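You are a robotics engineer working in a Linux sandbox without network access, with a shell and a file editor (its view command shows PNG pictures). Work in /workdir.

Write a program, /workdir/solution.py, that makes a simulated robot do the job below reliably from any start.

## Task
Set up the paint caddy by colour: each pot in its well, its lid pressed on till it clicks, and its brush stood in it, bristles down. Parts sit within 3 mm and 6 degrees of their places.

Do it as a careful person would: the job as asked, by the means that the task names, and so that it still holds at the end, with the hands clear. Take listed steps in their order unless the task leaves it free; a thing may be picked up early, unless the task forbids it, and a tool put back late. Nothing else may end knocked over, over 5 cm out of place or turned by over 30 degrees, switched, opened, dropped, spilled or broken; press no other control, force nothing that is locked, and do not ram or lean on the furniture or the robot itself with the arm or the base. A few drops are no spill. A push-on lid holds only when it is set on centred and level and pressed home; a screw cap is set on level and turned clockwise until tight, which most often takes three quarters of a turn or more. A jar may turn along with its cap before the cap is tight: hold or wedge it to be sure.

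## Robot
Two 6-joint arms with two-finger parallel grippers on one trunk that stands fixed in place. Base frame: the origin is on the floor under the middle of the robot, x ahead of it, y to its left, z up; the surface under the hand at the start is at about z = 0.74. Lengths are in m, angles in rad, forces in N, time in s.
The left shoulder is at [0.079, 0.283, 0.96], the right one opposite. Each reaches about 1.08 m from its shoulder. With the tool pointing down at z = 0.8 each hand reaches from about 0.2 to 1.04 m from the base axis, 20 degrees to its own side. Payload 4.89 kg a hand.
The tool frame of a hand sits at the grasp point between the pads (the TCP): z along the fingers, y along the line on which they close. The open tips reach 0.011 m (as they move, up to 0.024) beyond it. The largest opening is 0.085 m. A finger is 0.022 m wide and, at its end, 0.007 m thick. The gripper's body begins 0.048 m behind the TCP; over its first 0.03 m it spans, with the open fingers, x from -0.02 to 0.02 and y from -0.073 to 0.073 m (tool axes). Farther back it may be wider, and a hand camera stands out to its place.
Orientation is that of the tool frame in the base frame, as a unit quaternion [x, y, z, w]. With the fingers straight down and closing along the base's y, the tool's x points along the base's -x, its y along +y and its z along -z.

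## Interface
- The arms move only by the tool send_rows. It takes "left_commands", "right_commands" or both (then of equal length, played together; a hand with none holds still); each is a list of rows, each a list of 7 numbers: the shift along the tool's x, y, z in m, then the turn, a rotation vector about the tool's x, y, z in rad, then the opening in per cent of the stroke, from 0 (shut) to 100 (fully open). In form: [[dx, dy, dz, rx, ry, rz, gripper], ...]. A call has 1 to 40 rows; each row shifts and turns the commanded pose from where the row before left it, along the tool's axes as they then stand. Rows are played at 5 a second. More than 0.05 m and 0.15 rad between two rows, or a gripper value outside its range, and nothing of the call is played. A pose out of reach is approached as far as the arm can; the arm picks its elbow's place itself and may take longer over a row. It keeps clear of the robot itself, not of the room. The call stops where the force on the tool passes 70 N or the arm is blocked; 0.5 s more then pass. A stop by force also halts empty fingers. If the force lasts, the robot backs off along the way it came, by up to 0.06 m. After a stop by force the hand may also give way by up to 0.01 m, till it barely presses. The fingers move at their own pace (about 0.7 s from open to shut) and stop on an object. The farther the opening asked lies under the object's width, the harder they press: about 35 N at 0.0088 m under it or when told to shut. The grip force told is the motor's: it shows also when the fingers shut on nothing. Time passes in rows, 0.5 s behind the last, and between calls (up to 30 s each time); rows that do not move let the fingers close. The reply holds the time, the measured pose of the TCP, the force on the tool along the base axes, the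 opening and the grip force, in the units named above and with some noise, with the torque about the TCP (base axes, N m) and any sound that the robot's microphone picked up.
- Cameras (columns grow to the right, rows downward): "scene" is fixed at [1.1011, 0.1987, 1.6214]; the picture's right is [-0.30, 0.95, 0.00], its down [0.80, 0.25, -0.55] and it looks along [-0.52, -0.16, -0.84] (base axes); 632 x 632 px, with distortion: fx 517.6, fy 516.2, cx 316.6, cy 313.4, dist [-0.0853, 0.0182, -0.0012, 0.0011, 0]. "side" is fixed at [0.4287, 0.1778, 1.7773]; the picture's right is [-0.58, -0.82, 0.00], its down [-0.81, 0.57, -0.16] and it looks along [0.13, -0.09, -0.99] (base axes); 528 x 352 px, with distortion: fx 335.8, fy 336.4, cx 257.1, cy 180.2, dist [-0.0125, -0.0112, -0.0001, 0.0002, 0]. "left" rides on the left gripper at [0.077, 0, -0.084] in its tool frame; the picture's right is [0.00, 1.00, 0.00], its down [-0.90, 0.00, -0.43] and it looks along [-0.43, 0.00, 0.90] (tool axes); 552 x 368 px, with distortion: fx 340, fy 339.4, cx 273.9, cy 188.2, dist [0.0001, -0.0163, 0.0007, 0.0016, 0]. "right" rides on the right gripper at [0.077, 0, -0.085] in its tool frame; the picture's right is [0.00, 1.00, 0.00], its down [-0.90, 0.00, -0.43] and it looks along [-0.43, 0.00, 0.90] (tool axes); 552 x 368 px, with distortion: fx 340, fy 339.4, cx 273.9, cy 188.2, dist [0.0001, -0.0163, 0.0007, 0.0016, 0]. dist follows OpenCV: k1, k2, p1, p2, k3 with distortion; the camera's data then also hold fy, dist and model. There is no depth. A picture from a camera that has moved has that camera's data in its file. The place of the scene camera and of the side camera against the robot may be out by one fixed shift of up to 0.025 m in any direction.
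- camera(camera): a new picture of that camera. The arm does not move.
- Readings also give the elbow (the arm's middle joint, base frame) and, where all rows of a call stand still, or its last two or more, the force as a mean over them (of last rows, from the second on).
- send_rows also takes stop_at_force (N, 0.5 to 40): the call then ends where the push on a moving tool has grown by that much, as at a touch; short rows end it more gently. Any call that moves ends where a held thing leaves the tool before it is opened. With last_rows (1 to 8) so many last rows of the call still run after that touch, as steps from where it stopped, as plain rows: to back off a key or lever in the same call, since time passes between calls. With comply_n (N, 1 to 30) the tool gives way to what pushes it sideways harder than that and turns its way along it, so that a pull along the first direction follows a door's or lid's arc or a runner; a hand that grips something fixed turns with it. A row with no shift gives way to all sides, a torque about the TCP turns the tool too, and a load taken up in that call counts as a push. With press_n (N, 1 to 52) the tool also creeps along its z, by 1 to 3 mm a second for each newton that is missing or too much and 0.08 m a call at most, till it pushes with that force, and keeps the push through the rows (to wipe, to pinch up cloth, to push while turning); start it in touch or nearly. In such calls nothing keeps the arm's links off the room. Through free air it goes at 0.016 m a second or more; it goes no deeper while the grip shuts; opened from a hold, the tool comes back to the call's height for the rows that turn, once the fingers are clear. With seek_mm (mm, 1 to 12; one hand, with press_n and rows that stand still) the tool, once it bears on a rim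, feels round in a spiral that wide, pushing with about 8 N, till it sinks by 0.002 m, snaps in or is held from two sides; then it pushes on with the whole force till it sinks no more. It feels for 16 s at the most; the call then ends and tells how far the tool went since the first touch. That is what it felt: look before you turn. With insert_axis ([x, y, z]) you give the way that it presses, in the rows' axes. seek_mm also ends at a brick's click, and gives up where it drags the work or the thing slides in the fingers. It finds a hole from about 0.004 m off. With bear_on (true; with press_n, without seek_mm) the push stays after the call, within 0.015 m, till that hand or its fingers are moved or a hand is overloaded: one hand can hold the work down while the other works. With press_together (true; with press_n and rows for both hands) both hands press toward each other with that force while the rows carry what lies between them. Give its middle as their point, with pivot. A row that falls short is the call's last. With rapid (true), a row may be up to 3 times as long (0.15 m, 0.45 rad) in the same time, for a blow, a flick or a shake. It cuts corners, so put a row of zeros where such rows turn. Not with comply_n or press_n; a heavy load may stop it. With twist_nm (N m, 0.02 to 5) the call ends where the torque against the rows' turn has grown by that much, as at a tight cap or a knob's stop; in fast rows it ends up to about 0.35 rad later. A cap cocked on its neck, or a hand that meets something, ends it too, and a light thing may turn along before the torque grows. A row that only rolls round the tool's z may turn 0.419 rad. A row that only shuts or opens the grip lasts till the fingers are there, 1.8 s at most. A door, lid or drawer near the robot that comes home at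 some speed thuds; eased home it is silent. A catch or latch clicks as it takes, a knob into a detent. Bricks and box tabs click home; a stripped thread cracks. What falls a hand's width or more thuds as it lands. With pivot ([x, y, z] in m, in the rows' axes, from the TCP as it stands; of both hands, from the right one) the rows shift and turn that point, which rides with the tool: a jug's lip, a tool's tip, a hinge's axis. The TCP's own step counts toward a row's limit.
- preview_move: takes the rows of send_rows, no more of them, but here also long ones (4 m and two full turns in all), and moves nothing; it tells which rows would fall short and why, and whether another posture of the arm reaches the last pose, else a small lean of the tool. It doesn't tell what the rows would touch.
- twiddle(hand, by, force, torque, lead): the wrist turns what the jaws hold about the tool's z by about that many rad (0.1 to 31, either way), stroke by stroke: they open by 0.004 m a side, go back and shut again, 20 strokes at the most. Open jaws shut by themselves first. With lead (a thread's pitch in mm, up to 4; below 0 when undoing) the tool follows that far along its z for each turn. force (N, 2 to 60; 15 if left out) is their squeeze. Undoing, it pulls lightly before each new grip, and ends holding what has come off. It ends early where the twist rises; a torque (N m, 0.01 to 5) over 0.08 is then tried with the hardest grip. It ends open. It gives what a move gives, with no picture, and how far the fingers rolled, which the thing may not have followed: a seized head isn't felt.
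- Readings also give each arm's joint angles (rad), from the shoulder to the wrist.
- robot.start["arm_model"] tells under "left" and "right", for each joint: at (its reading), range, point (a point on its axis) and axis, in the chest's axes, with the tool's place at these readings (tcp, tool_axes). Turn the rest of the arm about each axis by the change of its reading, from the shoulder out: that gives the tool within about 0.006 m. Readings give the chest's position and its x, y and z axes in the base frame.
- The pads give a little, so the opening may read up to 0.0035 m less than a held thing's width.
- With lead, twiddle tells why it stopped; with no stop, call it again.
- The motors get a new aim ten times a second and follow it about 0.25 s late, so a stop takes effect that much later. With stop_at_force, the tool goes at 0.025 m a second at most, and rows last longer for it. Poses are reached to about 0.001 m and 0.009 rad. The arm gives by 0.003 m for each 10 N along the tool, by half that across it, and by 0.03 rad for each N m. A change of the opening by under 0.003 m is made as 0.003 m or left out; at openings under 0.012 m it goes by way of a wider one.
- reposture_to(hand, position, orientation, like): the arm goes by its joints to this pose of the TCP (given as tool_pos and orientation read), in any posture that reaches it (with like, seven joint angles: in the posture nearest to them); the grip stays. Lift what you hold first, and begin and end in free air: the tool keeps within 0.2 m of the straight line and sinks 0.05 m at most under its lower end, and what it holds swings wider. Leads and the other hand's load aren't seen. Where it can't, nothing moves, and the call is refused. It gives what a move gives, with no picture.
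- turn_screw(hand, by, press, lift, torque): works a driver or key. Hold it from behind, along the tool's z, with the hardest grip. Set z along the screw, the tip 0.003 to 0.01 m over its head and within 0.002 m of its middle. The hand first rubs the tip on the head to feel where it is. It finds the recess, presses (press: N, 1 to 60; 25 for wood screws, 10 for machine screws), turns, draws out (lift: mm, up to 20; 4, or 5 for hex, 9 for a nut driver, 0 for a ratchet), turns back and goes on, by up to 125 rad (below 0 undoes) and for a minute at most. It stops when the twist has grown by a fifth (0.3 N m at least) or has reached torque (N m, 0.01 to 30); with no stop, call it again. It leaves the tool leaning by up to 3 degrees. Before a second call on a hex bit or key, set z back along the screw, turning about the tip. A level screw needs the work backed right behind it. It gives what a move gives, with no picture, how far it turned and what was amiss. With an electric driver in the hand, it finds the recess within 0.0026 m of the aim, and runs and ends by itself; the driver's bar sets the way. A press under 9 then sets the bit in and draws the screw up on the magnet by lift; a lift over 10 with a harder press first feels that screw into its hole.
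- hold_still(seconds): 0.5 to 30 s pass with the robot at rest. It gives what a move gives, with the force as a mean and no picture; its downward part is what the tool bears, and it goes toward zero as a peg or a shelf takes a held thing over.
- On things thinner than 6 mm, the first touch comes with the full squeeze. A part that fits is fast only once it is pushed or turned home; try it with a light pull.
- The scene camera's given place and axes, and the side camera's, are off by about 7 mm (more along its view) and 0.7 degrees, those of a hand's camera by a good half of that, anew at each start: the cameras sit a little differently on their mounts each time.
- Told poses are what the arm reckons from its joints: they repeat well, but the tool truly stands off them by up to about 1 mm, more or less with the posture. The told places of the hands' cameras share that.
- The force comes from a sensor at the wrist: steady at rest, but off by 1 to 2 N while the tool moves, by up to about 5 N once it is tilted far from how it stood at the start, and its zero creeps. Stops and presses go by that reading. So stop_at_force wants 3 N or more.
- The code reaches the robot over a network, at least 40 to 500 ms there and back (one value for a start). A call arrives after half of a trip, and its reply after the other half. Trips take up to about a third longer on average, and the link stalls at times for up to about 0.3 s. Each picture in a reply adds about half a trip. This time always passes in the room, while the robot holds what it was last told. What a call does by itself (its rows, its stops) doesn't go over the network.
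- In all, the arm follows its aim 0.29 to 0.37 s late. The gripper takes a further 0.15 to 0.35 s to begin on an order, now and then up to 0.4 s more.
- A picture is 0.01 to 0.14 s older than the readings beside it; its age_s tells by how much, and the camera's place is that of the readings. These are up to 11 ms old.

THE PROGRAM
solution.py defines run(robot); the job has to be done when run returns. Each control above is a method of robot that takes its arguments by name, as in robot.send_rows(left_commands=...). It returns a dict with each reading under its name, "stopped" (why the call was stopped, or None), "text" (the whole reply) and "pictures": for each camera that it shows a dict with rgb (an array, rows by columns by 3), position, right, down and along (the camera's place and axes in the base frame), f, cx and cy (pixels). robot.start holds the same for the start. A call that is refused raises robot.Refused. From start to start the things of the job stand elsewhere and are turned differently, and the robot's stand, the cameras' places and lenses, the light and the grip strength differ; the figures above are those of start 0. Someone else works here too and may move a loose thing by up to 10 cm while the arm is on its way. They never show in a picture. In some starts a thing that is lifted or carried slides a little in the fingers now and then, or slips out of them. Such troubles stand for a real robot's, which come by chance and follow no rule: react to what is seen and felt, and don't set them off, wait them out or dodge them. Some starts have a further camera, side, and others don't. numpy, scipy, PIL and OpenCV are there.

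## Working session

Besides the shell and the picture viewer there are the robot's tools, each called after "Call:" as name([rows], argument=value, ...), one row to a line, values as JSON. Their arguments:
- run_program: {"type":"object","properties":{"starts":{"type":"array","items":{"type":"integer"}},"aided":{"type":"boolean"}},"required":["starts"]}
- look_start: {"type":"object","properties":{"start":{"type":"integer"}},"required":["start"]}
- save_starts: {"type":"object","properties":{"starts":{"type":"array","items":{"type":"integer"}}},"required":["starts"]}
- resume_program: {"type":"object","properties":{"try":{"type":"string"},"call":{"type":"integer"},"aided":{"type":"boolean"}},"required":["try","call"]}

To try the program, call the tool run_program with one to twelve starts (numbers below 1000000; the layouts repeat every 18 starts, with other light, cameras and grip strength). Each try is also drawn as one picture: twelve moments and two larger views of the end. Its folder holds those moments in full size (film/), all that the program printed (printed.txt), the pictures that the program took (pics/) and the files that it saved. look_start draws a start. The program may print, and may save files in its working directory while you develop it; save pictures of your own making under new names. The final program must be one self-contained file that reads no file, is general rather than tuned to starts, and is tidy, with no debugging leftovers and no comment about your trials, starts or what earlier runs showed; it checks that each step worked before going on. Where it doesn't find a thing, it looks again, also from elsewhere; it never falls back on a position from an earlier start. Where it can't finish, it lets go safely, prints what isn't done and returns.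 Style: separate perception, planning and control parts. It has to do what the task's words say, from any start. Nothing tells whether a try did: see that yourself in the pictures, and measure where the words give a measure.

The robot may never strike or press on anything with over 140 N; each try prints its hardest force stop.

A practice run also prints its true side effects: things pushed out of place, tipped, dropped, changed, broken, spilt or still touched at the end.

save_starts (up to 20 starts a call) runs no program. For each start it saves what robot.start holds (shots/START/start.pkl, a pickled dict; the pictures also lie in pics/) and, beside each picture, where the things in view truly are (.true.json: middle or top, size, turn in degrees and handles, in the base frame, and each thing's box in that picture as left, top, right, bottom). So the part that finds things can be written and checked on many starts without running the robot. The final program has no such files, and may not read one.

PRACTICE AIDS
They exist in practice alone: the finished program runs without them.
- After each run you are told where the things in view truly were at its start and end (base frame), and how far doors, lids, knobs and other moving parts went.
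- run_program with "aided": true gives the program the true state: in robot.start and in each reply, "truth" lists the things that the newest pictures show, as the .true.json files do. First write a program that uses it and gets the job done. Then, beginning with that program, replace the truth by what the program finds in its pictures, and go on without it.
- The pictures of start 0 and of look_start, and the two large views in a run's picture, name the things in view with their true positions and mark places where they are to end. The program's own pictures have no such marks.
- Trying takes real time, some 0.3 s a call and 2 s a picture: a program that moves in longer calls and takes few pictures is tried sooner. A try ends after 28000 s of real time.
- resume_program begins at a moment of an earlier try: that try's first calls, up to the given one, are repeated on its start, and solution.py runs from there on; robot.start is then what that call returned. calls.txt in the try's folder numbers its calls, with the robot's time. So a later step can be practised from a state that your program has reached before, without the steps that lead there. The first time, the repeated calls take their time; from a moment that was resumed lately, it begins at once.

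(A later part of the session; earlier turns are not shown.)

```bash
cd /workdir; cat src/d_control.py
```

```text
# =============================================================================================
# Control
# =============================================================================================

STEPS = ((POT, ("red", "yellow", "blue")), (POT, ("green", "orange")), (LID, COLOURS),
         (BRUSH, COLOURS))
ENTRY_DEPTH = {POT: 0.02, LID: 0.008, BRUSH: 0.066}
PRESS_OPENING, PRESS_FORCE = 0.036, 36
ATTEMPTS = 10


class Lost(Trouble):
    """A part is not where it was thought to be."""

    def __init__(self, part, how):
        super().__init__(f"the {part} {how}")
        self.part = part


class Hand:
    """Moves one arm, works its gripper, takes its pictures and listens for clicks."""

    def __init__(self, robot, side):
        self.robot, self.side, self.arm = robot, side, Arm(side)
        self.mount = np.zeros(6)
        self.held = self.taken_from = None
        self.clicked = False
        self._read(robot.start)
        self.opening = min(self.width, FULL_OPENING)
        self.view = View(robot.start["pictures"][side], self.pose, self.width, self.mount)

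    def _read(self, reply):
        pose = Pose(np.array(reply[f"{self.side}_tool_pos"], float),
                    Rotation.from_quat(reply[f"{self.side}_orientation"]).as_matrix())
        if self.held:
            self.held = self.held.carried(self.pose, pose)
        self.pose = pose
        self.width = reply[f"{self.side}_width"]

    def _listen(self, reply):
        heard = [line for line in reply["text"].splitlines() if line.startswith("heard")]
        self.clicked |= any("snap" in line or "click" in line for line in heard)

    def _send(self, steps, **options):
        """Play steps; gives why the call was stopped, or None."""
        rows = [[*map(float, step), 100 * self.opening / FULL_OPENING] for step in steps]
        reply = self.robot.send_rows(**{f"{self.side}_commands": rows}, **options)
        self._read(reply)
        self._listen(reply)
        let_go = "left the tool" in (reply["stopped"] or "")
        if self.held and (let_go or self.width < 1.1 * self.held.shape.radius):
            part, self.held = self.held, None
            raise Lost(part, "has slipped out of the fingers")
        return reply["stopped"]

    def advance(self, goal, step, **options):
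        """Go straight toward goal; gives why the move was stopped, or None."""
        path = self.arm.sweep(self.pose, goal, step)
        inverse = np.swapaxes(path.axes[:-1], 1, 2)
        steps = np.c_[(inverse @ np.diff(path.position, axis=0)[..., None])[..., 0],
                      vector_of(inverse @ path.axes[1:])]
        stopped = None
        while len(steps) and not stopped:
            stopped, steps = self._send(steps[:40], **options), steps[40:]
        return stopped

    def move(self, goal, **options):
        """Go straight to goal through free air."""
        for _ in range(2):
            stopped = self.advance(goal, 0.03 if self.held else 0.045, **options)
            if stopped:
                raise Trouble(f"the {self.side} hand has met something on its way")
            if self.is_at(goal, 0.004, 0.03):
                return
        raise Trouble(f"the {self.side} hand does not reach where it is sent")

    def is_at(self, pose, shift, turn):
        return (norm(pose.position - self.pose.position) < shift
                and norm(vector_of(pose.axes @ self.pose.axes.T)) < turn)

    def rise(self, height):
        """Go straight up, as far as the arm reaches."""
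        poses = self.pose.shifted(np.outer(np.linspace(0, height, 12), UP))
        self.move(poses[max(np.isfinite(self.arm.strain(poses)).sum(), 2) - 1])

    def travel(self, goal, solids):
        for corner in plan_route(self.arm, self.pose, goal, self.width, self.held, solids):
            if not self.is_at(corner, 0.002, 0.015):
                self.move(corner)

    def set_opening(self, opening):
        if opening != self.opening:
            self.opening = opening
            self._send(np.zeros((1, 6)))

    def release(self):
        shape, self.held = self.held.shape, None
        self.set_opening(OPENINGS[shape])

    def look(self):
        reply = self.robot.camera(camera=self.side)
        self._listen(reply)
        self.view = View(reply["pictures"][self.side], self.pose, self.width, self.mount,
                         self.view.white)
        return self.view

    def look_at_held(self):
        """Take a picture and measure how the part sits in the fingers."""
        view = self.look()
        held = find_held(view, self.held)
        if held is None:
            raise Trouble(f"the {self.held} can't be made out in the fingers")
        self.held = held
        view.hide(held)
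        return view


class Job:
    """Sets up the caddy, one part after the other."""

    def __init__(self, robot):
        self.hands = [Hand(robot, side) for side in ("left", "right")]
        self.mishaps = (Trouble, robot.Refused)
        self.scene = Scene()
        self.active = None
        self.last_seen = {}
        self.surveys = 0

    # ---- looking round ----

    def begin(self):
        """Lift both hands to their rests, then find everything."""
        for hand in self.hands:
            hand.set_opening(FULL_OPENING)
            hand.move(hand.pose.shifted(max(1.12 - hand.pose.position[2], 0.005) * UP))
        for hand in self.hands:
            hand.move(hand.arm.rest)
        for _ in range(3):
            self.scene.note_layout(self.survey())
            if len(self.scene.wells) == len(COLOURS) and len(self.scene.loose) == len(ALL_KEYS):
                break
        if len(self.scene.wells) < len(COLOURS):
            raise Trouble("the caddy was not found")

    def use(self, hand):
        """Make room for a hand by sending the other one to its rest."""
        if self.active not in (None, hand):
            self.active.travel(self.active.arm.rest, self.scene.solids())
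        self.active = hand

    def look_from(self, hand, poses, solids):
        self.use(hand)
        views = []
        for pose in poses:
            hand.travel(pose, solids)
            hand.set_opening(FULL_OPENING)
            views.append(hand.look())
        return views

    def survey(self):
        """Pictures of the whole table from high up, each time from other places."""
        self.surveys += 1
        return [view for hand in sorted(self.hands, key=lambda hand: hand is not self.active)
                for view in self.look_from(hand, survey_poses(hand.arm, self.surveys - 1),
                                           self.scene.solids())]

    def look_round(self, place, count=4):
        """Pictures of a place from several sides."""
        hand = min(self.hands, key=lambda hand: norm(place - hand.arm.base)
                   + 0.08 * (hand is not self.active))
        solids = self.scene.solids()
        unseen = Solid(place, np.eye(3), (0.06, 0.04), cylinder=True)
        return self.look_from(hand, plan_look_round(hand.arm, place, solids + [unseen], count), solids)

    def calibrate(self, hand):
        """Find how the hand's camera really sits on its mount, from the caddy's rings."""
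        scene = self.scene
        for _ in range(3):
            poses = plan_look_round(hand.arm, scene.caddy.centre + 0.013 * UP, scene.solids(), 6)
            views = self.look_from(hand, poses, scene.solids())
            scene.note_caddy(views[-1])
            mount, wells, confirmed = calibrate(views, scene.wells)
            if confirmed.min() > 0.7:
                hand.mount, scene.wells = mount, wells
                return
        print(f"The {hand.side} camera could not be calibrated.")

    def search(self, key):
        """Find a part in whatever pose: round where it was last, and then all over the table."""
        scene = self.scene
        places = [self.last_seen.pop(key)] if key in self.last_seen else []
        surveyed = False
        for _ in range(6):
            if not places and not surveyed:
                views, surveyed = self.survey(), True
                scene.note_loose(views, list(scene.loose), anywhere=True)
                places = scene.find_roughly(views, key) + [scene.goal(*key).middle]
            if not places:
                break
            place = places.pop(0)
            place = level(place) + min(place[2], TABLE_Z + 0.04) * UP
            views = self.look_round(place)
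            scene.note_loose(views, list(scene.loose))
            part = scene.find_exactly(views, key, place)
            if part:
                scene.note(part)
                return
            places = [other for other in scene.find_roughly(views, key)[:1]
                      if norm(level(other - place)) > 0.04] + places
        raise Trouble(f"the {key[1]} {key[0].name} was not found")

    # ---- taking a part ----

    def choose_hand(self, part, plan):
        """The hand for which a planner finds the cheaper way, and that way."""
        goal, solids = self.scene.goal(*part.key), self.scene.solids(part.key)
        options = [(hand, *plan(hand.arm, part, goal, solids)) for hand in self.hands]
        hand, cost, *way = min(options, key=lambda o: o[1] + 0.3 * (o[0] is not self.active))
        if np.isinf(cost):
            raise Lost(part, "can't be gripped where it was seen")
        self.use(hand)
        return hand, *way

    def hover(self, key):
        """Bring a hand over a loose part till a picture confirms the plan; gives hand and grip."""
        scene, shape = self.scene, key[0]
        for _ in range(4):
            before = dict(scene.loose)
            hand, grip = self.choose_hand(before[key], plan_grip)
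            points = points_round(before[key].at(shape.height), shape.radius + 0.012, shape.height / 2)
            viewpoint = plan_viewpoint(hand.arm, hand.view, grip, (0.09, 0.11, 0.14), points,
                                       OPENINGS[shape], None, scene.solids())
            hand.travel(viewpoint, scene.solids())
            hand.set_opening(OPENINGS[shape])
            if key not in scene.note_loose([hand.look()], list(scene.loose)):
                raise Lost(before[key], "is not where it was")
            if all(norm(scene.loose[k].foot - before[k].foot) < 0.012 for k in before):
                return hand, grip_pose(scene.loose[key], grip.axes)
        raise Trouble(f"the {scene.loose[key]} does not stay put")

    def grasp(self, hand, part, grip):
        """Come down round a part, see that it is still there, close on it and lift it."""
        shape = part.shape
        over = part_corners(part)[:, 2].max() + 0.03 - (grip.position[2] - tip_depth(hand.width))
        hand.travel(grip.shifted(over * UP), self.scene.solids())
        hand.set_opening(OPENINGS[shape])
        for height in (0.006, 0.0):
            if hand.advance(grip.shifted(height * UP), 0.045, stop_at_force=5):
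                raise Lost(part, "or something else is in the fingers' way")
        sighting = fit_part([hand.look()], part, RESTING, reaches=(12, 8, 4, 2.5))
        if sighting.score < 0.4 or not sighting.part.matches(part, 0.007, 0.15):
            raise Lost(part, "is no longer between the fingers")
        hand.set_opening(0.0)
        if not 2 * shape.profile[0][0] - 0.004 < hand.width < 2 * shape.radius + 0.004:
            hand.set_opening(OPENINGS[shape])
            raise Lost(part, "is not in the closed fingers")
        hand.held = hand.taken_from = centred(sighting.part, hand.pose)
        self.scene.forget(part.key)
        hand.rise(0.06 if shape is BRUSH else 0.03)

    def take(self, key):
        hand, grip = self.hover(key)
        self.grasp(hand, self.scene.loose[key], grip)

    def retrieve(self, key):
        """Take up a stray part, and set it down more handily if it can't go to its place at once."""
        part = self.scene.astray[key]
        hand, grip, put, resting = self.choose_hand(part, plan_retrieval)
        self.grasp(hand, part, grip)
        if resting:
            self.set_down(hand, put, resting)

    def set_down(self, hand, put, resting):
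        """Lower the held part till it rests on something, let go and draw back."""
        depth = 0.06 if resting.shape is BRUSH else 0.025
        hand.travel(put.shifted(depth * UP), self.scene.solids())
        hand.held = find_held(hand.look(), hand.held) or hand.held
        put = delivery_pose(hand.pose, hand.held, resting)
        if not hand.advance(put.shifted(0.008 * UP), 0.004, stop_at_force=4):
            hand.advance(put.shifted(-0.004 * UP), 0.001, stop_at_force=4)
        self.last_seen[resting.key] = hand.held.middle
        hand.release()
        hand.rise(0.07)

    def put_back(self, hand):
        pose = plan_delivery(hand.arm, hand.pose, hand.held, hand.taken_from, self.scene.solids())
        self.set_down(hand, pose, hand.taken_from)

    # ---- putting it in its place ----

    def aim(self, hand):
        """Measure the held part and its place in one picture; gives the goal of the part."""
        scene, (shape, colour) = self.scene, hand.held.key
        for _ in range(4):
            goal, solids = scene.goal(shape, colour), scene.solids()
            entry = replace(goal, foot=goal.at(ENTRY_DEPTH[shape]))
            pose = plan_delivery(hand.arm, hand.pose, hand.held, goal, solids)
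            pose = pose.shifted(entry.foot - goal.foot)
            points = points_round(entry.foot, RING_RADIUS + 0.004 * (shape is POT))
            viewpoint = plan_viewpoint(hand.arm, hand.view, pose, (0.03, 0.045, 0.06, 0.09), points,
                                       hand.width, entry, solids)
            hand.travel(viewpoint, solids)
            seen = scene.note_caddy(hand.look_at_held())
            if colour not in seen:
                self.find_caddy(hand)
            elif norm(level(seen[colour] - goal.foot)) < 0.012 and hand.held.tilt < 0.1:
                return replace(goal, foot=level(seen[colour]) + goal.foot[2] * UP)
        raise Trouble(f"the place of the {hand.held} can't be made out")

    def find_caddy(self, hand):
        """Look for the caddy from higher up."""
        scene = self.scene
        for pose in survey_poses(hand.arm, 1)[::-1]:
            hand.travel(pose, scene.solids())
            if len(scene.note_caddy(hand.look_at_held())) > 1:
                return

    def line_up(self, hand, goal):
        """Come down in steps till the part hangs just over its place; gives the final pose."""
        depth = ENTRY_DEPTH[goal.shape]
        seated = delivery_pose(hand.pose, hand.held, goal)
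        hand.travel(seated.shifted((depth + 0.03) * UP), self.scene.solids())
        hand.move(seated.shifted((depth + 0.014) * UP), stop_at_force=5)
        for _ in range(3):
            for height in (0.009, 0.004):
                hand.move(seated.shifted((depth + height) * UP), stop_at_force=5)
            if norm(level(hand.held.foot - goal.foot)) < (0.001 if goal.shape is BRUSH else 0.0006):
                break
        return seated

    def insert(self, hand, goal):
        """Lower a pot or a brush till it stands."""
        seated = self.line_up(hand, goal)
        if goal.shape is BRUSH:
            hand.advance(seated.shifted(0.01 * UP), 0.0025, stop_at_force=6)
        if hand.held.foot[2] - goal.foot[2] < 0.03:
            hand.advance(seated.shifted(-0.0025 * UP), 0.0012, stop_at_force=6)
        short = hand.held.foot[2] - goal.foot[2]
        if short > 0.008:
            raise Trouble(f"the {goal} stops {1000 * short:.0f} mm short of its place")
        hand.release()

    def click_on(self, hand, goal):
        """Set a lid level on its pot and press it till it is heard to click."""
        seated = self.line_up(hand, goal)
        hand.clicked = False
        hand.advance(seated.shifted(-0.005 * UP), 0.001, stop_at_force=10)
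        hand.look_at_held()
        cocked = hand.held.tilt > 0.07 or hand.held.middle[2] - goal.middle[2] > 0.004
        if cocked and not hand.clicked:
            raise Trouble(f"the {goal} sits cocked on its pot")
        hand.release()
        touch = press_pose(goal, hand.pose.axes, PRESS_OPENING)
        for _ in range(2):
            hand.rise(touch.position[2] + 0.015 - hand.pose.position[2])
            hand.set_opening(PRESS_OPENING)
            hand.move(touch.shifted(0.008 * UP), stop_at_force=5)
            hand.advance(touch.shifted(-0.022 * UP), 0.001, stop_at_force=PRESS_FORCE)
            if hand.clicked:
                return
        raise Lost(goal, "did not click")

    def confirm(self, hand, goal):
        """Draw back and check in a picture that the part stands in its place."""
        scene, shape = self.scene, goal.shape
        start = hand.pose
        hand.rise(0.04)
        scene.placed.add(goal.key)
        points = points_round(goal.at(shape.height), shape.radius + 0.012, shape.height / 2)
        for aside in (0.08, -0.08) if shape is BRUSH else (0.0, 0.04):
            viewpoint = plan_viewpoint(hand.arm, hand.view, start.shifted(aside * start.axes[:, 1]),
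                                       (0.05, 0.07, 0.1), points, hand.width, None, scene.solids())
            hand.travel(viewpoint, scene.solids())
            if scene.shows_placed([hand.look()], goal):
                return
        if not scene.shows_placed(self.look_round(goal.at(0.04)), goal):
            raise Lost(goal, "does not stand in its place")

    # ---- the whole job ----

    def bring(self, key):
        """Take a part toward its place, from whatever state it is in."""
        scene = self.scene
        if not (self.active.held or scene.knows(key)):
            self.search(key)
        if key in scene.astray:
            self.retrieve(key)
        elif key in scene.loose:
            self.take(key)
        hand = self.active
        if hand.held:
            goal = self.aim(hand)
            (self.click_on if goal.shape is LID else self.insert)(hand, goal)
            self.confirm(hand, goal)

    def attempt(self, step, *arguments):
        """Run a step; gives whether it went without a mishap."""
        try:
            step(*arguments)
            return True
        except self.mishaps as mishap:
            print(f"Setback: {mishap}.")
            if isinstance(mishap, Lost):
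                self.scene.forget(mishap.part.key)
                self.last_seen[mishap.part.key] = mishap.part.middle
            return False

    def install(self, key):
        for number in range(ATTEMPTS):
            if key in self.scene.placed:
                return
            if not self.attempt(self.bring, key):
                self.attempt(self.active.rise, 0.07)
                if self.active.held and number % 3 == 2:
                    self.attempt(self.put_back, self.active)
        self.let_go()

    def let_go(self):
        hand = self.active
        if hand and hand.held and not self.attempt(self.put_back, hand) and hand.held:
            hand.advance(hand.pose.shifted((TABLE_Z - hand.held.lowest) * UP), 0.004, stop_at_force=4)
            hand.release()
            hand.rise(0.07)

    def inspect(self):
        """Look at the finished caddy from several sides, and strike off what is not in place."""
        scene = self.scene
        views = self.look_round(scene.caddy.centre + 0.05 * UP, 5)
        for colour in COLOURS:
            shape = scene.top_shape(colour)
            if shape and not scene.shows_placed(views, scene.goal(shape, colour)):
                raise Lost(scene.goal(shape, colour), "is no longer in its place")

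    def do(self):
        self.begin()
        for hand in self.hands[::-1]:
            self.attempt(self.calibrate, hand)
        for _ in range(3):
            for shape, colours in STEPS:
                for colour in sorted(colours, key=lambda colour: -self.scene.wells[colour][0]):
                    if self.scene.top_shape(colour) is (None, *STACK)[STACK.index(shape)]:
                        self.install((shape, colour))
            if self.attempt(self.inspect):
                return

    def finish(self):
        self.attempt(self.let_go)
        self.attempt(self.use, None)
        missing = [f"{colour} {shape.name}" for shape, colour in ALL_KEYS
                   if (shape, colour) not in self.scene.placed]
        print("Not done: " + ", ".join(missing) + "." if missing else "The caddy is set up.")


def run(robot):
    job = Job(robot)
    job.attempt(job.do)
    job.finish()
```

```bash
cd /workdir; sed -n 1,420p src/b_see.py
```

```text
# =============================================================================================
# Perception
# =============================================================================================

WOOD, PLAIN, HIDDEN = 5, 6, 7
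HUES = {"red": (-20, 7), "orange": (7, 25), "yellow": (41, 70), "green": (90, 165),
        "blue": (200, 250)}
PAINT = {"red": (0.96, 0.19, 0.19), "orange": (1.17, 0.42, 0.16), "yellow": (1.2, 0.98, 0.2),
         "green": (0.24, 0.7, 0.28), "blue": (0.22, 0.43, 1.03)}


def finger_corners(tool, width):
    tip, half = tip_depth(width), width / 2
    pad = grid((-0.014, 0.014), (half - 0.003, half + 0.015), (tip - 0.04, tip + 0.004))
    link = grid((-0.02, 0.02), (half - 0.003, half + 0.04), (tip - 0.065, tip - 0.032))
    return [tool.to_base(box * [1, side, 1]) for box in (pad, link) for side in (-1, 1)]


def part_corners(part, margin=0.001):
    rim = (part.shape.radius + margin) * circle(16) @ turn_onto(UP, part.axis).T
    return np.vstack([part.at(-margin) + rim, part.at(part.shape.height + margin) + rim])


def face_points(card):
    shares = grid(np.linspace(-1, 1, 7), np.linspace(-1, 1, 41), [1])
    points = card.centre + shares * card.half_size @ card.axes.T
    return points[points[:, 2] > TABLE_Z + 0.005]


class View:
    """A hand camera's picture, white-balanced and sorted into colours."""

    def __init__(self, picture, tool, width, mount, white=None):
        self.tool, self.width = tool, width
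        self.focal = np.array([picture["f"], picture.get("fy", picture["f"])])
        self.centre = np.array([picture["cx"], picture["cy"]])
        self.distortion = np.array(picture.get("dist", np.zeros(5)), float)
        u, _, vt = np.linalg.svd(np.array([picture[k] for k in ("right", "down", "along")]).T)
        self.told = Pose(np.array(picture["position"], float), u @ vt)
        self.remount(mount)

        rgb = picture["rgb"].astype(np.float32)
        self.white = self._white(rgb, white)
        self.rgb = cv2.GaussianBlur(rgb, (0, 0), 0.6) / self.white
        self.brightness = self.rgb.max(axis=2)
        self.labels = self._labels()

    def remount(self, mount):
        """Correct the told camera pose by a shift and a turn in its own axes."""
        self.eye = self.told.position + self.told.axes @ mount[:3]
        self.axes = self.told.axes @ turn_by(mount[3:])

    @staticmethod
    def _white(rgb, before):
        pixels = rgb[::4, ::4].reshape(-1, 3)
        top = pixels.max(axis=1)
        grey = pixels[(pixels.min(axis=1) > 0.78 * top) & (top > 70)]
        if before is None:
            return np.median(grey if len(grey) else pixels, axis=0)
        if len(grey) < 0.2 * len(pixels):
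            return before
        return before * np.median(grey / before)

    def _labels(self):
        hue, saturation, value = cv2.split(
            cv2.cvtColor(cv2.GaussianBlur(self.rgb, (0, 0), 0.6), cv2.COLOR_RGB2HSV))
        hue = np.where(hue > 300, hue - 360, hue)
        labels = np.full(hue.shape, PLAIN, np.uint8)
        labels[self._cover(finger_corners(self.tool, self.width))] = HIDDEN
        tinted = (saturation > 0.25) & (saturation * value > 0.06)
        labels[tinted & (hue > 25) & (hue < 45)] = WOOD
        for index, colour in enumerate(COLOURS):
            low, high = HUES[colour]
            least = 0.47 if colour == "yellow" else 0.33
            labels[tinted & (hue > low) & (hue <= high) & (saturation > least)] = index
        return labels

    def _cover(self, bodies):
        """The pixels that some convex bodies cover."""
        mask = np.zeros(self.brightness.shape, np.uint8)
        for corners in bodies:
            cv2.fillConvexPoly(mask, cv2.convexHull(self.project(corners).astype(np.int32)), 1)
        return mask > 0

    def hide(self, part):
        self.labels[self._cover([part_corners(part)])] = HIDDEN

    def ignoring(self, parts, card, colour):
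        """A copy that hides the card, and these parts except where colour lies in front of them."""
        bodies = [part_corners(part, 0.003) for part in parts]
        alike = [body for body, part in zip(bodies, parts)
                 if norm(unit(np.array(PAINT[part.colour])) - unit(np.array(PAINT[colour]))) < 0.2]
        alike += [face_points(card)] if card else []
        hidden = self._cover(alike) | self._cover(bodies) & (self.labels != COLOURS.index(colour))
        view = copy(self)
        view.labels = np.where(hidden, HIDDEN, self.labels)
        return view

    def share_in_sight(self, poses, points, width, held):
        """The share of some points that this camera would see from each of several tool poses.

        held is what the fingers hold, placed as if the tool stood where it did for this picture.
        """
        bodies = finger_corners(self.tool, width) + ([part_corners(held)] if held else [])
        clear = ~self._cover(bodies)
        return self._lookup(clear, self.tool.to_base(poses.to_tool(points)), False).mean(axis=-1)

    def project(self, points):
        local = (points - self.eye) @ self.axes
        flat = np.clip(local[..., :2] / np.maximum(local[..., 2:], 1e-3), -1.5, 1.5)
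        x, y = flat[..., 0], flat[..., 1]
        k1, k2, p1, p2, k3 = self.distortion
        r2 = x * x + y * y
        scale = 1 + r2 * (k1 + r2 * (k2 + r2 * k3))
        bent = np.stack([x * scale + 2 * p1 * x * y + p2 * (r2 + 2 * x * x),
                         y * scale + 2 * p2 * x * y + p1 * (r2 + 2 * y * y)], axis=-1)
        return bent * self.focal + self.centre

    def rays(self, pixels):
        matrix = np.eye(3)
        matrix[[0, 1], [0, 1]], matrix[:2, 2] = self.focal, self.centre
        flat = cv2.undistortPoints(np.asarray(pixels, float).reshape(-1, 1, 2), matrix,
                                   self.distortion).reshape(-1, 2)
        return unit(np.c_[flat, np.ones(len(flat))] @ self.axes.T)

    def onto_height(self, pixels, z):
        rays = self.rays(pixels)
        return self.eye + rays * ((z - self.eye[2]) / np.minimum(rays[:, 2:], -0.05))

    def pixel_size(self, points):
        """Metres for each pixel at these points."""
        return np.maximum((points - self.eye) @ self.axes[:, 2], 1e-3) / self.focal[0]

    def _lookup(self, image, points, outside):
        column, row = np.moveaxis(np.rint(self.project(points)).astype(int), -1, 0)
        height, width = image.shape
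        inside = (column > 0) & (column < width - 1) & (row > 0) & (row < height - 1)
        return np.where(inside, image[row.clip(0, height - 1), column.clip(0, width - 1)], outside)

    def labels_at(self, points):
        return self._lookup(self.labels, points, HIDDEN)

    def brightness_at(self, points):
        return self._lookup(self.brightness, points, 0.0)

    def rgb_at(self, points):
        pixels = self.project(points).astype(np.float32)
        return cv2.remap(self.rgb, pixels[..., 0], pixels[..., 1], cv2.INTER_CUBIC,
                         borderMode=cv2.BORDER_REPLICATE)

    def blobs(self, colour, least=60):
        """The pixels (column, row) of each patch of a colour."""
        mask = (self.labels == COLOURS.index(colour)).astype(np.uint8)
        mask = cv2.morphologyEx(mask, cv2.MORPH_OPEN, np.ones((3, 3), np.uint8))
        count, numbers, stats, _ = cv2.connectedComponentsWithStats(mask)
        return [np.argwhere(numbers == n)[:, ::-1] for n in range(1, count)
                if stats[n, cv2.CC_STAT_AREA] >= least]


# ---- edges ----------------------------------------------------------------------------------

@dataclass
class Edges:
    """Points where a picture should show an edge, and the way across it, outward."""

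    points: np.ndarray
    across: np.ndarray
    valid: np.ndarray


def _edges(eye, points, tangents, outward, valid):
    across = unit(np.cross(points - eye, tangents))
    return Edges(points, across * np.sign(dot(across, outward))[..., None], valid)


def _eye_frame(feet, axes, eye):
    """The eye's height and distance from each axis, and directions round it from the eye's side."""
    height = dot(eye - feet, axes)
    sideways = eye - feet - height[:, None] * axes + 1e-7 * np.cross(axes, [0.3, 0.9, 0.1])
    toward = unit(sideways)
    beside = np.cross(axes, toward)

    def directions(azimuths):
        cos, sin = np.cos(azimuths)[..., None], np.sin(azimuths)[..., None]
        return (cos * toward[:, None] + sin * beside[:, None],
                cos * beside[:, None] - sin * toward[:, None])

    return height[:, None], norm(sideways)[:, None], directions


def outline_edges(shape, feet, axes, eye, count):
    """The silhouette of a shape in each of several poses."""
    height, distance, directions = _eye_frame(feet, axes, eye)
    foot, axis = feet[:, None], axes[:, None]
    corners = np.array(shape.profile)
    slopes = unit(np.diff(corners, axis=0))
    normals = np.vstack([(0, -1), slopes[:, ::-1] * (1, -1), (0, 1)])
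    pieces = []

    for (r, h), below, above in zip(corners, normals[:-1], normals[1:]):
        steps = max(8, int(count * np.sqrt(r / 0.025)))
        azimuths = (np.arange(steps)[None] + 0.5) * 2 * np.pi / steps
        radial, tangent = directions(azimuths)
        facing = [n[0] * (distance * np.cos(azimuths) - r) + n[1] * (height - h) > 0
                  for n in (below, above)]
        outward = (below + above)[0] * radial + (below + above)[1] * axis
        pieces.append((foot + r * radial + h * axis, tangent, outward, facing[0] != facing[1]))

    for start, end, slope, n in zip(corners[:-1], corners[1:], slopes, normals[1:-1]):
        steps = int(norm(end - start) * count / 0.2)
        if steps:
            r, h = (start + np.outer((np.arange(steps) + 0.5) / steps, end - start)).T
            cosine = (n[0] * r - n[1] * (height - h)) / (n[0] * distance)
            for side in (-1, 1):
                radial, _ = directions(side * np.arccos(np.clip(cosine, -1, 1)))
                pieces.append((foot + r[:, None] * radial + h[:, None] * axis,
                               slope[0] * radial + slope[1] * axis,
                               n[0] * radial + n[1] * axis, np.abs(cosine) < 1))
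    return _edges(eye, *(np.concatenate(column, axis=1) for column in zip(*pieces)))


def mouth_edges(shape, feet, axes, eye, count):
    """The rim of a shape's dark opening in each of several poses."""
    height, distance, directions = _eye_frame(feet, axes, eye)
    r, h, n = shape.mouth
    azimuths = (np.arange(count)[None] + 0.5) * 2 * np.pi / count
    radial, tangent = directions(azimuths)
    facing = n[0] * (distance * np.cos(azimuths) - r) + n[1] * (height - h)
    return _edges(eye, feet[:, None] + r * radial + h * axes[:, None], tangent, radial,
                  facing > 0.05 * np.hypot(height, distance))


def ring_edges(centre, eye, radius=RING_RADIUS, count=48):
    radial = circle(count)[None]
    return _edges(eye, centre + radius * radial, np.cross(UP, radial), radial,
                  np.ones((1, count), bool))


def trace(view, edges, colour, reach, kind):
    """Seek the real edge up to reach pixels across each expected one.

    kind is "outline" (the colour ends), "ring" (it gives way to wood) or "mouth" (dark to light).
    Gives the points and directions where one was found, how many metres outward it lies,
    and how many points were in view.
    """
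    points, across = edges.points[edges.valid], edges.across[edges.valid]
    if not len(points):
        return points, across, np.zeros(0), 0
    step, gap = 0.5, 4
    offsets = np.arange(-reach - gap * step, reach + (gap + 0.5) * step, step)
    size = view.pixel_size(points)
    lines = points[:, None] + (offsets * size[:, None])[..., None] * across[:, None]
    rgb, labels = view.rgb_at(lines), view.labels_at(lines)
    change = rgb[:, gap + 2:2 - gap] - rgb[:, gap - 2:-gap - 2]
    inner, outer = labels[:, :-2 * gap], labels[:, 2 * gap:]
    index = COLOURS.index(colour)
    favour = 1.0
    if kind == "mouth":
        strength, allowed = change.sum(axis=2) / np.sqrt(3), (inner != HIDDEN) & (outer != HIDDEN)
        favour = np.where(labels[:, 2 * gap + 2:] == index, 6.0, 1.0)
    elif kind == "ring":
        strength, allowed = norm(change), (inner == index) & (outer == WOOD)
    else:
        off_colour = norm(unit(rgb) - unit(np.array(PAINT[colour])))
        fades = off_colour[:, 2 * gap:] - off_colour[:, :-2 * gap] > 0.06
        strength = norm(change)
        allowed = fades & (inner != HIDDEN) & (outer != index) & (outer != HIDDEN)

    before, here, after = strength[:, :-2], strength[:, 1:-1], strength[:, 2:]
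    peaks = (here >= before) & (here > after) & (here > 0.045) & allowed[:, 1:-1]
    nearness = favour / (1 + (offsets[gap + 1:-gap - 1] / reach) ** 2)
    best = np.arange(len(points)), np.argmax(peaks * here * nearness, axis=1)
    between = 0.5 * (before - after)[best] / np.minimum((before - 2 * here + after)[best], -1e-9)
    distance = (offsets[gap + 1 + best[1]] + step * between) * size
    middle = len(offsets) // 2
    in_view = np.all(labels[:, middle - gap:middle + gap + 1] != HIDDEN, axis=1)
    found = peaks[best] & in_view
    return points[found], across[found], distance[found], int(in_view.sum())


def robust_step(jacobian, misfit, spread, so_far, tolerance):
    """Least-squares step that ignores outliers; misfits are in pixels, spread is the prior's."""
    step, weights = np.zeros(len(spread)), np.ones(len(misfit))
    prior = 0.3 / np.asarray(spread) ** 2
    for _ in range(8):
        weighted = jacobian.T * weights
        step = np.linalg.solve(weighted @ jacobian + np.diag(prior),
                               weighted @ misfit - prior * so_far)
        weights = 1 / (1 + ((misfit - jacobian @ step) / tolerance) ** 2) ** 2
    return step, misfit - jacobian @ step


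# ---- pots, lids and brushes -----------------------------------------------------------------

FARTHEST_SHIFT = 0.14

# How freely a fit may shift a part along three axes and turn it about them.
STANDING = (0.01, 0.01, 0.0003, 1e-6, 1e-6, 1e-6)
SLIDING = (0.003, 0.003, 0.01, 0.003, 1e-6, 1e-6)
IN_GRIP = (0.003, 0.003, 0.01, 0.003, 0.2, 1e-6)
RESTING = (0.004, 0.004, 0.0005, 0.01, 0.01, 0.05)
ANY_POSE = (0.01, 0.01, 0.01, 0.2, 0.2, 0.2)


@dataclass
class Sighting:
    """A fitted part, and the shares of its edges that the pictures confirm or should have shown."""

    part: Part
    outline: float
    mouth: float
    mouth_missing: float

    @property
    def score(self):
        return self.outline + self.mouth


def fit_part(views, part, spread, axes=np.eye(3), reaches=(6, 4, 2.5, 2.5)):
    """Move a part onto its edges; spread says how freely it shifts and turns about the axes."""
    kinds = [("outline", outline_edges, 1.0)] + [("mouth", mouth_edges, 1.5)] * bool(part.shape.mouth)
    so_far = np.zeros(6)
    for reach in reaches:
        pivot = part.at(part.shape.grip_height)
        rows, misfits, origins, in_view = [], [], [], {"outline": 0, "mouth": 0}
        for view in views:
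            for kind, expected, weight in kinds:
                edges = expected(part.shape, part.foot[None], part.axis[None], view.eye, 48)
                points, across, distance, count = trace(view, edges, part.colour, reach, kind)
                scale = weight / view.pixel_size(points)
                rows.append(np.c_[across @ axes, np.cross(points - pivot, across) @ axes]
                            * scale[:, None])
                misfits.append(distance * scale)
                origins += [kind] * len(points)
                in_view[kind] += count
        step, left = robust_step(np.vstack(rows), np.concatenate(misfits), spread, so_far,
                                 0.4 * reach)
        so_far += step
        turn = turn_by(axes @ step[3:])
        part = replace(part, foot=pivot + axes @ step[:3] + turn @ (part.foot - pivot),
                       axis=turn @ part.axis)
    tolerance = max(1.5, 0.0007 / views[0].pixel_size(part.middle))
    confirmed = np.array(origins, str)[np.abs(left) < tolerance]
    outline, mouth = (np.sum(confirmed == kind) for kind in ("outline", "mouth"))
    mouth_due = max(in_view["mouth"], 30)
    return Sighting(part, outline / max(in_view["outline"], 30), mouth / mouth_due,
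                    (in_view["mouth"] - mouth) / mouth_due)


def likeness(view, shape, colour, feet, axes, slack=0.0025):
    """How well the picture agrees with each of several poses of a part, up to 1."""
    index = COLOURS.index(colour)

    def agreement(edges, agrees):
        margin = np.maximum(slack, 2.2 * view.pixel_size(edges.points))[..., None] * edges.across
        inner, outer = edges.points - margin, edges.points + margin
        seen = edges.valid & (view.labels_at(inner) != HIDDEN) & (view.labels_at(outer) != HIDDEN)
        return (np.sum(seen * agrees(inner, outer), axis=1)
                / np.maximum(seen.sum(axis=1), 0.6 * edges.valid.sum(axis=1) + 1))

    def colour_ends(inner, outer):
        return (view.labels_at(inner) == index) * 1.0 - (view.labels_at(outer) == index)

    def darker_inside(inner, outer):
        inside = view.brightness_at(inner)
        return (view.brightness_at(outer) > 1.25 * inside) & (inside < 0.7 * max(PAINT[colour]))

    score = agreement(outline_edges(shape, feet, axes, view.eye, 14), colour_ends)
    if shape.mouth:
        mouth = agreement(mouth_edges(shape, feet, axes, view.eye, 16), darker_inside)
        score += (mouth - score) * (0.6 if shape is POT else 0.35)
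    return score


def mouth_darkness(view, part):
    """Brightness of a part's opening, as a share of that of its colour in full light."""
    radius, height, _ = part.shape.mouth
    spots = part.at(height) + 0.5 * radius * circle(8) @ turn_onto(UP, part.axis).T
    return np.median(view.brightness_at(spots)) / max(PAINT[part.colour])


def convincing(view, sighting, stacked=False):
    """Whether the picture really shows the part; stacked, it partly merges with its own colour."""
    part = sighting.part
    least = {POT: 0.25, LID: 0.75, BRUSH: 0.7}[part.shape] * (0.45 if stacked else 1)
    if sighting.outline < least:
        return False
    return part.shape is BRUSH or (sighting.mouth > 0.68 and mouth_darkness(view, part) < 0.5)


def find_upright(view, shape, colour, z, near=None, stacked=False):
    """Sightings of an upright part with its foot at height z, the best first."""
    found = []
    sighted_at = z + (shape.mouth[1] if shape.mouth else shape.grip_height)
    cell = 0.002 if shape is BRUSH else 0.003
    for pixels in view.blobs(colour):
        places = view.onto_height(pixels[::max(1, len(pixels) // 3000)], sighted_at)[:, :2]
        if near is not None:
            places = places[norm(places - near[:2]) < FARTHEST_SHIFT]
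        places = np.unique(np.rint(places / cell), axis=0) * cell
        if not 12 < len(places) < 5000:
            continue
        feet = np.c_[places, np.full(len(places), z)]
        score = likeness(view, shape, colour, feet, np.tile(UP, (len(feet), 1)))
        for _ in range(3 if stacked else 1):
            if score.max() > (0.3 if stacked else 0.4 if shape is BRUSH else 0.6):
                foot = feet[score.argmax()]
                sighting = fit_part([view], Part(shape, colour, foot), STANDING)
                if convincing(view, sighting, stacked):
                    found.append(sighting)
                score[norm(feet - foot) < 0.005] = 0
    return sorted(found, key=lambda sighting: -sighting.score)


def find_held(view, expected):
    """The part between the pads, which may have slid or pivoted there, or None."""
    shape, tool = expected.shape, view.tool
    pivot = expected.at(shape.grip_height)
    options = grid(np.arange(-0.012, 0.013, 0.002), np.arange(-0.012, 0.025, 0.002),
```

```bash
cd /workdir; sed -n 420,800p src/b_see.py
```

```text
    options = grid(np.arange(-0.012, 0.013, 0.002), np.arange(-0.012, 0.025, 0.002),
                   np.arange(-0.6, 0.61, 0.03 if shape is BRUSH else 0.1))
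    axes = turn_by(options[:, 2:] * tool.axes[:, 1]) @ expected.axis
    feet = pivot + options[:, :2] @ tool.axes[:, ::2].T - shape.grip_height * axes
    score = likeness(view, shape, expected.colour, feet, axes)
    best = np.argmax(score - norm(options * (6, 3, 0.15)))
    kept, moved = (fit_part([view], start, IN_GRIP, tool.axes, (8, 6, 4, 4, 2.5, 2.5))
                   for start in (expected, replace(expected, foot=feet[best], axis=axes[best])))
    free = moved if moved.score > kept.score + 0.05 else kept
    if angle_between(free.part.axis, expected.axis) < np.clip(0.002 / shape.grip_height, 0.025, 0.07):
        foot = free.part.at(shape.grip_height) - shape.grip_height * expected.axis
        free = fit_part([view], replace(expected, foot=foot), SLIDING, tool.axes, (2.5, 2.5))
    if free.score > (0.5 if shape is BRUSH else 0.9):
        return free.part
    handle = view.labels_at(expected.at(np.linspace(0.06, 0.135, 20)[:, None]))
    unmoved = shape is BRUSH and np.mean(handle == COLOURS.index(expected.colour)) > 0.75
    return expected if unmoved else None


# ---- parts that have fallen -----------------------------------------------------------------

def colour_clouds(views, colour, places):
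    """Clumps of those places that the views agree on showing in a colour, the clearest first."""
    votes = np.zeros(len(places))
    for view in views:
        labels = view.labels_at(places)
        votes += np.where(labels == COLOURS.index(colour), 1.0, -1.5 * (labels != HIDDEN))
    places, votes = places[votes >= 2], votes[votes >= 2]
    clouds = []
    while len(places) and len(clouds) < 3:
        best = places[votes == votes.max()]
        near = norm(places - best[np.argmin(norm(best - np.median(best, axis=0)))]) < 0.075
        cloud = places[near & (votes >= 0.5 * votes.max())]
        if len(cloud) >= 10:
            clouds.append(cloud)
        places, votes = places[~near], votes[~near]
    return clouds


def guess_poses(views, shape, colour, cloud, count=1200):
    """The likeliest pose of a part that fills a cloud of places, and the same turned end over end."""
    random = np.random.default_rng(0)
    heart_height = 0.1 if shape is BRUSH else shape.height / 2
    hearts = cloud.mean(axis=0) + random.normal(0, 0.004, (count, 3))
    hearts[:, 2] = random.uniform(cloud[:, 2].min(), cloud[:, 2].mean() + 0.005, count)
    axes = unit(random.normal(size=(count, 3)))
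    if shape is BRUSH:
        along = np.linalg.svd(cloud - cloud.mean(axis=0), full_matrices=False)[2][0]
        axes = unit(0.3 * axes + np.sign(axes[:, :1]) * along)
    for slack in shape.radius * np.array([0.4, 0.3, 0.25, 0.2, 0.15, 0.1, 0.1]):
        feet = hearts - heart_height * axes
        score = sum(likeness(view, shape, colour, feet, axes, max(slack, 0.0025)) for view in views)
        best = np.argsort(-score)[:count // 20]
        part = Part(shape, colour, feet[best[0]], axes[best[0]])
        parents = random.choice(best, count)
        hearts = hearts[parents] + random.normal(0, 0.3 * max(slack, 0.004), (count, 3))
        axes = unit(axes[parents] + random.normal(0, 12 * slack, (count, 3)))
    low, high = shape.profile[0][1], shape.profile[-1][1]
    return [part, replace(part, foot=part.at(low + high), axis=-part.axis)]


def locate(views, guesses):
    """The sighting that the views bear out best, starting from some guessed poses, or None."""
    sightings = [fit_part(views, guess, ANY_POSE, reaches=(8, 6, 4, 2.5, 2.5)) for guess in guesses]
    best = max(sightings, key=lambda sighting: sighting.score - sighting.mouth_missing)
    return best if best.outline > 0.4 and best.mouth_missing < 0.45 else None


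# ---- the caddy ------------------------------------------------------------------------------

def ring_maps(view, z, cell=0.003):
    """For each colour, how much each place at height z looks like the middle of its ring."""
    xs, ys = np.arange(0.3, 1.15, cell), np.arange(-0.6, 0.6, cell)
    places = grid(xs, ys, [z]).reshape(len(xs), len(ys), 3)
    labels = view.labels_at(places)
    offsets = np.arange(-15, 16) * cell
    radius = np.hypot(*np.meshgrid(offsets, offsets))

    def share(label, low, high):
        band = ((radius > low) & (radius < high)).astype(np.float32)
        return cv2.filter2D((labels == label).astype(np.float32), -1, band / band.sum())

    wood = share(WOOD, RING_RADIUS + 0.002, RING_RADIUS + 0.008)
    return places, {colour: wood * share(index, RING_RADIUS - 0.007, RING_RADIUS - 0.001)
                    for index, colour in enumerate(COLOURS)}


def find_wells(views, z):
    """The middle of each colour's ring, where one shows clearly."""
    wells, best = {}, dict.fromkeys(COLOURS, 0.5)
    for view in views:
        places, maps = ring_maps(view, z)
        for colour, scores in maps.items():
            if scores.max() > best[colour]:
                best[colour] = scores.max()
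                wells[colour] = places.reshape(-1, 3)[scores.argmax()]
    return wells


def fit_ring(view, centre, colour):
    """The exact middle of a ring that lies near centre, or None."""
    for reach in (8, 4, 2.5):
        points, across, distance, _ = trace(view, ring_edges(centre, view.eye), colour, reach, "ring")
        size = view.pixel_size(points)
        step, left = robust_step(across[:, :2] / size[:, None], distance / size, (0.01, 0.01),
                                 np.zeros(2), 0.4 * reach)
        centre = centre + np.r_[step, 0]
    return centre if np.sum(np.abs(left) < 1.5) > 28 else None


def move_rigidly(wells, seen):
    """All wells moved along with the ones that were seen, or None if those disagree."""
    old, new = (np.array([source[colour] for colour in seen]) for source in (wells, seen))
    a, b = level(old - old.mean(axis=0)), level(new - new.mean(axis=0))
    turn = turn_by(np.arctan2(np.cross(a, b)[:, 2].sum(), dot(a, b).sum() + 1e-9) * UP)
    if norm(a @ turn.T - b).max() > 0.004:
        return None
    shift = level(new.mean(axis=0) - turn @ old.mean(axis=0))
    return {colour: turn @ well + shift for colour, well in wells.items()}


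def calibrate(views, wells):
    """Fit a hand camera's mount and the wells together to the rings, seen from several sides.

    Gives the mount, the wells, and for each view the share of the rings' edges that it confirms.
    """
    spread = np.r_[[0.008] * 3, [0.008] * 3, 0.005, [0.02] * 10, 0.0003]
    values = np.zeros(len(spread))
    for reach in (14, 10, 6, 4, 2.5, 2.5):
        rows, misfits, origins, in_view = [], [], [], np.zeros(len(views))
        for number, view in enumerate(views):
            view.remount(values[:6])
            for index, colour in enumerate(COLOURS):
                own = slice(7 + 2 * index, 9 + 2 * index)
                centre = wells[colour] + np.r_[values[own], values[6]]
                edges = ring_edges(centre, view.eye, RING_RADIUS + values[-1])
                points, across, distance, count = trace(view, edges, colour, reach, "ring")
                row = np.zeros((len(points), len(spread)))
                row[:, :3] = -across @ view.axes
                row[:, 3:6] = -np.cross(points - view.eye, across) @ view.axes
                row[:, 6], row[:, own] = across[:, 2], across[:, :2]
                row[:, -1] = dot(across, points - centre) / RING_RADIUS
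                size = view.pixel_size(points)
                rows.append(row / size[:, None])
                misfits.append(distance / size)
                origins += [number] * len(points)
                in_view[number] += count
        step, left = robust_step(np.vstack(rows), np.concatenate(misfits), spread, values,
                                 0.4 * reach)
        values += step
    confirmed = np.bincount(np.array(origins, int)[np.abs(left) < 1], minlength=len(views))
    fitted = {colour: wells[colour] + np.r_[values[7 + 2 * index:9 + 2 * index], values[6]]
              for index, colour in enumerate(COLOURS)}
    return values[:6], fitted, confirmed / np.maximum(in_view, 60)


# ---- the instruction card -------------------------------------------------------------------

def triangulate_marks(first, second):
    """Places of the distinct marks that two pictures share."""
    sift = cv2.SIFT_create(contrastThreshold=0.02)
    features = [sift.detectAndCompute((view.rgb.mean(axis=2) * 170).clip(0, 255).astype(np.uint8),
                                      (view.labels != HIDDEN).astype(np.uint8))
                for view in (first, second)]
    (marks_a, codes_a), (marks_b, codes_b) = features
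    if min(len(marks_a), len(marks_b)) < 2:
        return np.zeros((0, 3))
    pairs = [best for best, other in cv2.BFMatcher().knnMatch(codes_a, codes_b, k=2)
             if best.distance < 0.8 * other.distance]
    if not pairs:
        return np.zeros((0, 3))
    a = first.rays([marks_a[pair.queryIdx].pt for pair in pairs])
    b = second.rays([marks_b[pair.trainIdx].pt for pair in pairs])
    base, normal = second.eye - first.eye, np.cross(a, b)
    range_a = dot(np.cross(base, b), normal) / (dot(normal, normal) + 1e-12)
    meet = (np.abs(dot(base, unit(normal))) < 0.003) & (range_a > 0.12) & (range_a < 1.0)
    return (first.eye + a * range_a[:, None])[meet]


def find_card(marks):
    """A box whose face is the largest steep one that looks toward the robot, or None."""
    marks = marks[(marks[:, 2] > TABLE_Z + 0.02) & (np.abs(marks[:, 1]) < 0.65) & (marks[:, 0] < 1.4)]
    if len(marks) < 12:
        return None
    a, b, c = marks[np.random.default_rng(0).integers(len(marks), size=(3, 2000))]
    normals = unit(np.cross(b - a, c - a))
    normals *= -np.sign(normals[:, :1])
    on_face = np.abs(marks @ normals.T - dot(a, normals)) < 0.007
    steep = (normals[:, 0] < -0.6) & (normals[:, 2] > -0.1)
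    face = marks[on_face[:, np.argmax(on_face.sum(axis=0) * steep)]]
    if len(face) < 12:
        return None
    normal = np.linalg.svd(face - face.mean(axis=0), full_matrices=False)[2][2]
    normal *= -np.sign(normal[0])
    across = unit(np.cross(UP, normal))
    axes = np.column_stack([across, np.cross(normal, across), normal])
    low, high = np.percentile(face @ axes, (1, 99), axis=0)
    front = face.mean(axis=0) @ normal + 0.003
    low, high = np.r_[low[:2] - (0.025, 0.1), front - 0.2], np.r_[high[:2] + (0.025, 0.1), front]
    return Solid(axes @ (low + high) / 2, axes, tuple((high - low) / 2))


# ---- what stands where ----------------------------------------------------------------------

def rest_height(shape):
    return TABLE_Z + RACK_FLOOR * (shape is BRUSH)


class Scene:
    """What is known of the things on the table.

    A part is loose (upright on the table or in the rack), astray (in any other pose), placed,
    or none of these: then it is held, or its whereabouts are unknown.
    """

    def __init__(self):
        self.loose, self.astray, self.placed = {}, {}, set()
        self.wells = {}
        self.rack = self.card = None

    @property
    def caddy(self):
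        return block_round(np.array(list(self.wells.values())), CADDY_HALF_SIZE, CADDY_HEIGHT)

    def goal(self, shape, colour):
        return Part(shape, colour, level(self.wells[colour]) + (TABLE_Z + shape.seat) * UP)

    def top_shape(self, colour):
        """The uppermost part that is in place in a well, or None."""
        return next((shape for shape in STACK[::-1] if (shape, colour) in self.placed), None)

    def fixtures(self):
        caddy = self.caddy if len(self.wells) == len(COLOURS) else None
        return [solid for solid in (caddy, self.rack, self.card) if solid]

    def parts(self, without=None):
        parts = [*self.loose.values(), *self.astray.values(), *(self.goal(*k) for k in self.placed)]
        return [part for part in parts if part.key != without]

    def solids(self, without=None):
        return [part.solid for part in self.parts(without)] + self.fixtures()

    def knows(self, key):
        return any(part.key == key for part in self.parts())

    def forget(self, key):
        self.loose.pop(key, None)
        self.astray.pop(key, None)
        self.placed.discard(key)

    def note(self, part):
        """File a part by the pose in which it was seen. A lid counts as placed only by its click."""
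        standing = Part(*part.key, level(part.middle) + rest_height(part.shape) * UP)
        self.forget(part.key)
        if part.shape is not LID and part.matches(self.goal(*part.key), 0.004, 0.1):
            self.placed.add(part.key)
        elif part.matches(standing, 0.003, 0.1):
            self.loose[part.key] = standing
        else:
            self.astray[part.key] = part

    def isolate(self, views, key):
        """The views with the card, the rings and all other known parts hidden."""
        known = self.parts(key) + [Part(RING, colour, well) for colour, well in self.wells.items()]
        return [view.ignoring(known, self.card, key[1]) for view in views]

    def unexplained(self, views, key, places):
        """Clumps of the places that show in a part's colour though nothing known is there."""
        for solid in self.fixtures():
            places = places[solid.distance(places) > 0]
        return colour_clouds(self.isolate(views, key), key[1], places)

    def find_roughly(self, views, key):
        """Places where a part may be, in whatever pose."""
        places = grid(np.arange(0.3, 1.15, 0.006), np.arange(-0.7, 0.7, 0.006),
                      TABLE_Z + np.arange(0.005, 0.12, 0.006))
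        return [cloud.mean(axis=0) for cloud in self.unexplained(views, key, places)]

    def find_exactly(self, views, key, near):
        """The pose of a part that several close views show near a place, or None."""
        goal = self.goal(*key)
        if norm(level(goal.foot - near)) < 0.06 and self.shows_placed(views, goal):
            return goal
        span = np.arange(-0.1, 0.1, 0.003)
        places = grid(near[0] + span, near[1] + span, TABLE_Z + np.arange(0.002, 0.15, 0.003))
        isolated = self.isolate(views, key)
        for cloud in self.unexplained(views, key, places):
            if norm(level(cloud.mean(axis=0) - near)) < 0.06:
                sighting = locate(isolated, guess_poses(isolated, *key, cloud))
                if sighting:
                    return sighting.part
        return None

    def find_loose(self, views, shape, colour, near=None):
        """A part that stands on the table or in the rack, where most views agree on it, or None."""
        z = rest_height(shape)
        taken = [solid for solid in self.fixtures() if shape is not BRUSH or solid is not self.rack]
        found = [sighting for view in views for sighting in find_upright(view, shape, colour, z, near)
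                 if all(solid.distance(sighting.part.at(0.01)) > 0 for solid in taken)]
        if not found:
            return None
        feet = np.array([sighting.part.foot for sighting in found])
        weights = np.array([sighting.score ** 4 for sighting in found])
        support = (norm(feet[:, None] - feet) < 0.02) * weights
        group = support[np.argmax(support.sum(axis=1))]
        return Part(shape, colour, group @ feet / group.sum())

    def note_loose(self, views, keys, anywhere=False):
        """Update these loose parts; gives the keys of the ones that were seen."""
        seen = set()
        for key in keys:
            near = None if anywhere or key not in self.loose else self.loose[key].foot
            part = self.find_loose(views, *key, near)
            if part:
                self.loose[key] = part
                seen.add(key)
        racked = [self.loose[key].foot for key in seen if key[0] is BRUSH]
        if len(racked) == len(COLOURS):
            self.rack = block_round(np.array(racked), RACK_HALF_SIZE, RACK_HEIGHT)
        return seen

    def note_layout(self, views):
        """Find the caddy, the loose parts, the rack and the card in a survey."""
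        self.wells.update(find_wells(views, TABLE_Z + CADDY_HEIGHT))
        self.note_loose(views, [key for key in ALL_KEYS if key[0] is BRUSH])
        marks = np.vstack([triangulate_marks(*pair) for pair in zip(views, views[1:])])
        for solid in self.solids():
            marks = marks[solid.distance(marks) > 0.015]
        self.card = find_card(marks) or self.card
        self.note_loose(views, ALL_KEYS, anywhere=True)

    def shows_placed(self, views, goal):
        """Whether the views show a part standing at its goal."""
        if goal.shape is BRUSH:
            views = self.isolate(views, goal.key)
        spread, shift = (STANDING, 0.005) if len(views) == 1 else (ANY_POSE, 0.007)
        sighting = fit_part(views, goal, spread, reaches=(8, 8, 6, 4, 2.5, 2.5))
        return (sighting.part.matches(goal, shift, 0.1)
                and (sighting.outline > 0.5 if goal.shape is BRUSH else sighting.mouth > 0.55))

    def note_caddy(self, view):
        """Follow the caddy by its empty rings, pots and lids; gives the middles that were seen."""
        rings = find_wells([view], TABLE_Z + CADDY_HEIGHT)
        seen = {}
        for colour, well in self.wells.items():
            shape = self.top_shape(colour)
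            if shape is None and colour in rings:
                seen[colour] = fit_ring(view, rings[colour], colour)
            elif shape in (POT, LID):
                found = find_upright(view, shape, colour, TABLE_Z + shape.seat, well, stacked=True)
                seen[colour] = found[0].part.foot if found else None
        seen = {colour: middle for colour, middle in seen.items() if middle is not None}
        subsets = [seen] + [{c: seen[c] for c in seen if c != odd} for odd in seen if len(seen) > 2]
        for subset in filter(None, subsets):
            moved = move_rigidly(self.wells, subset)
            if moved:
                self.wells = moved
                return subset
        return {}
```

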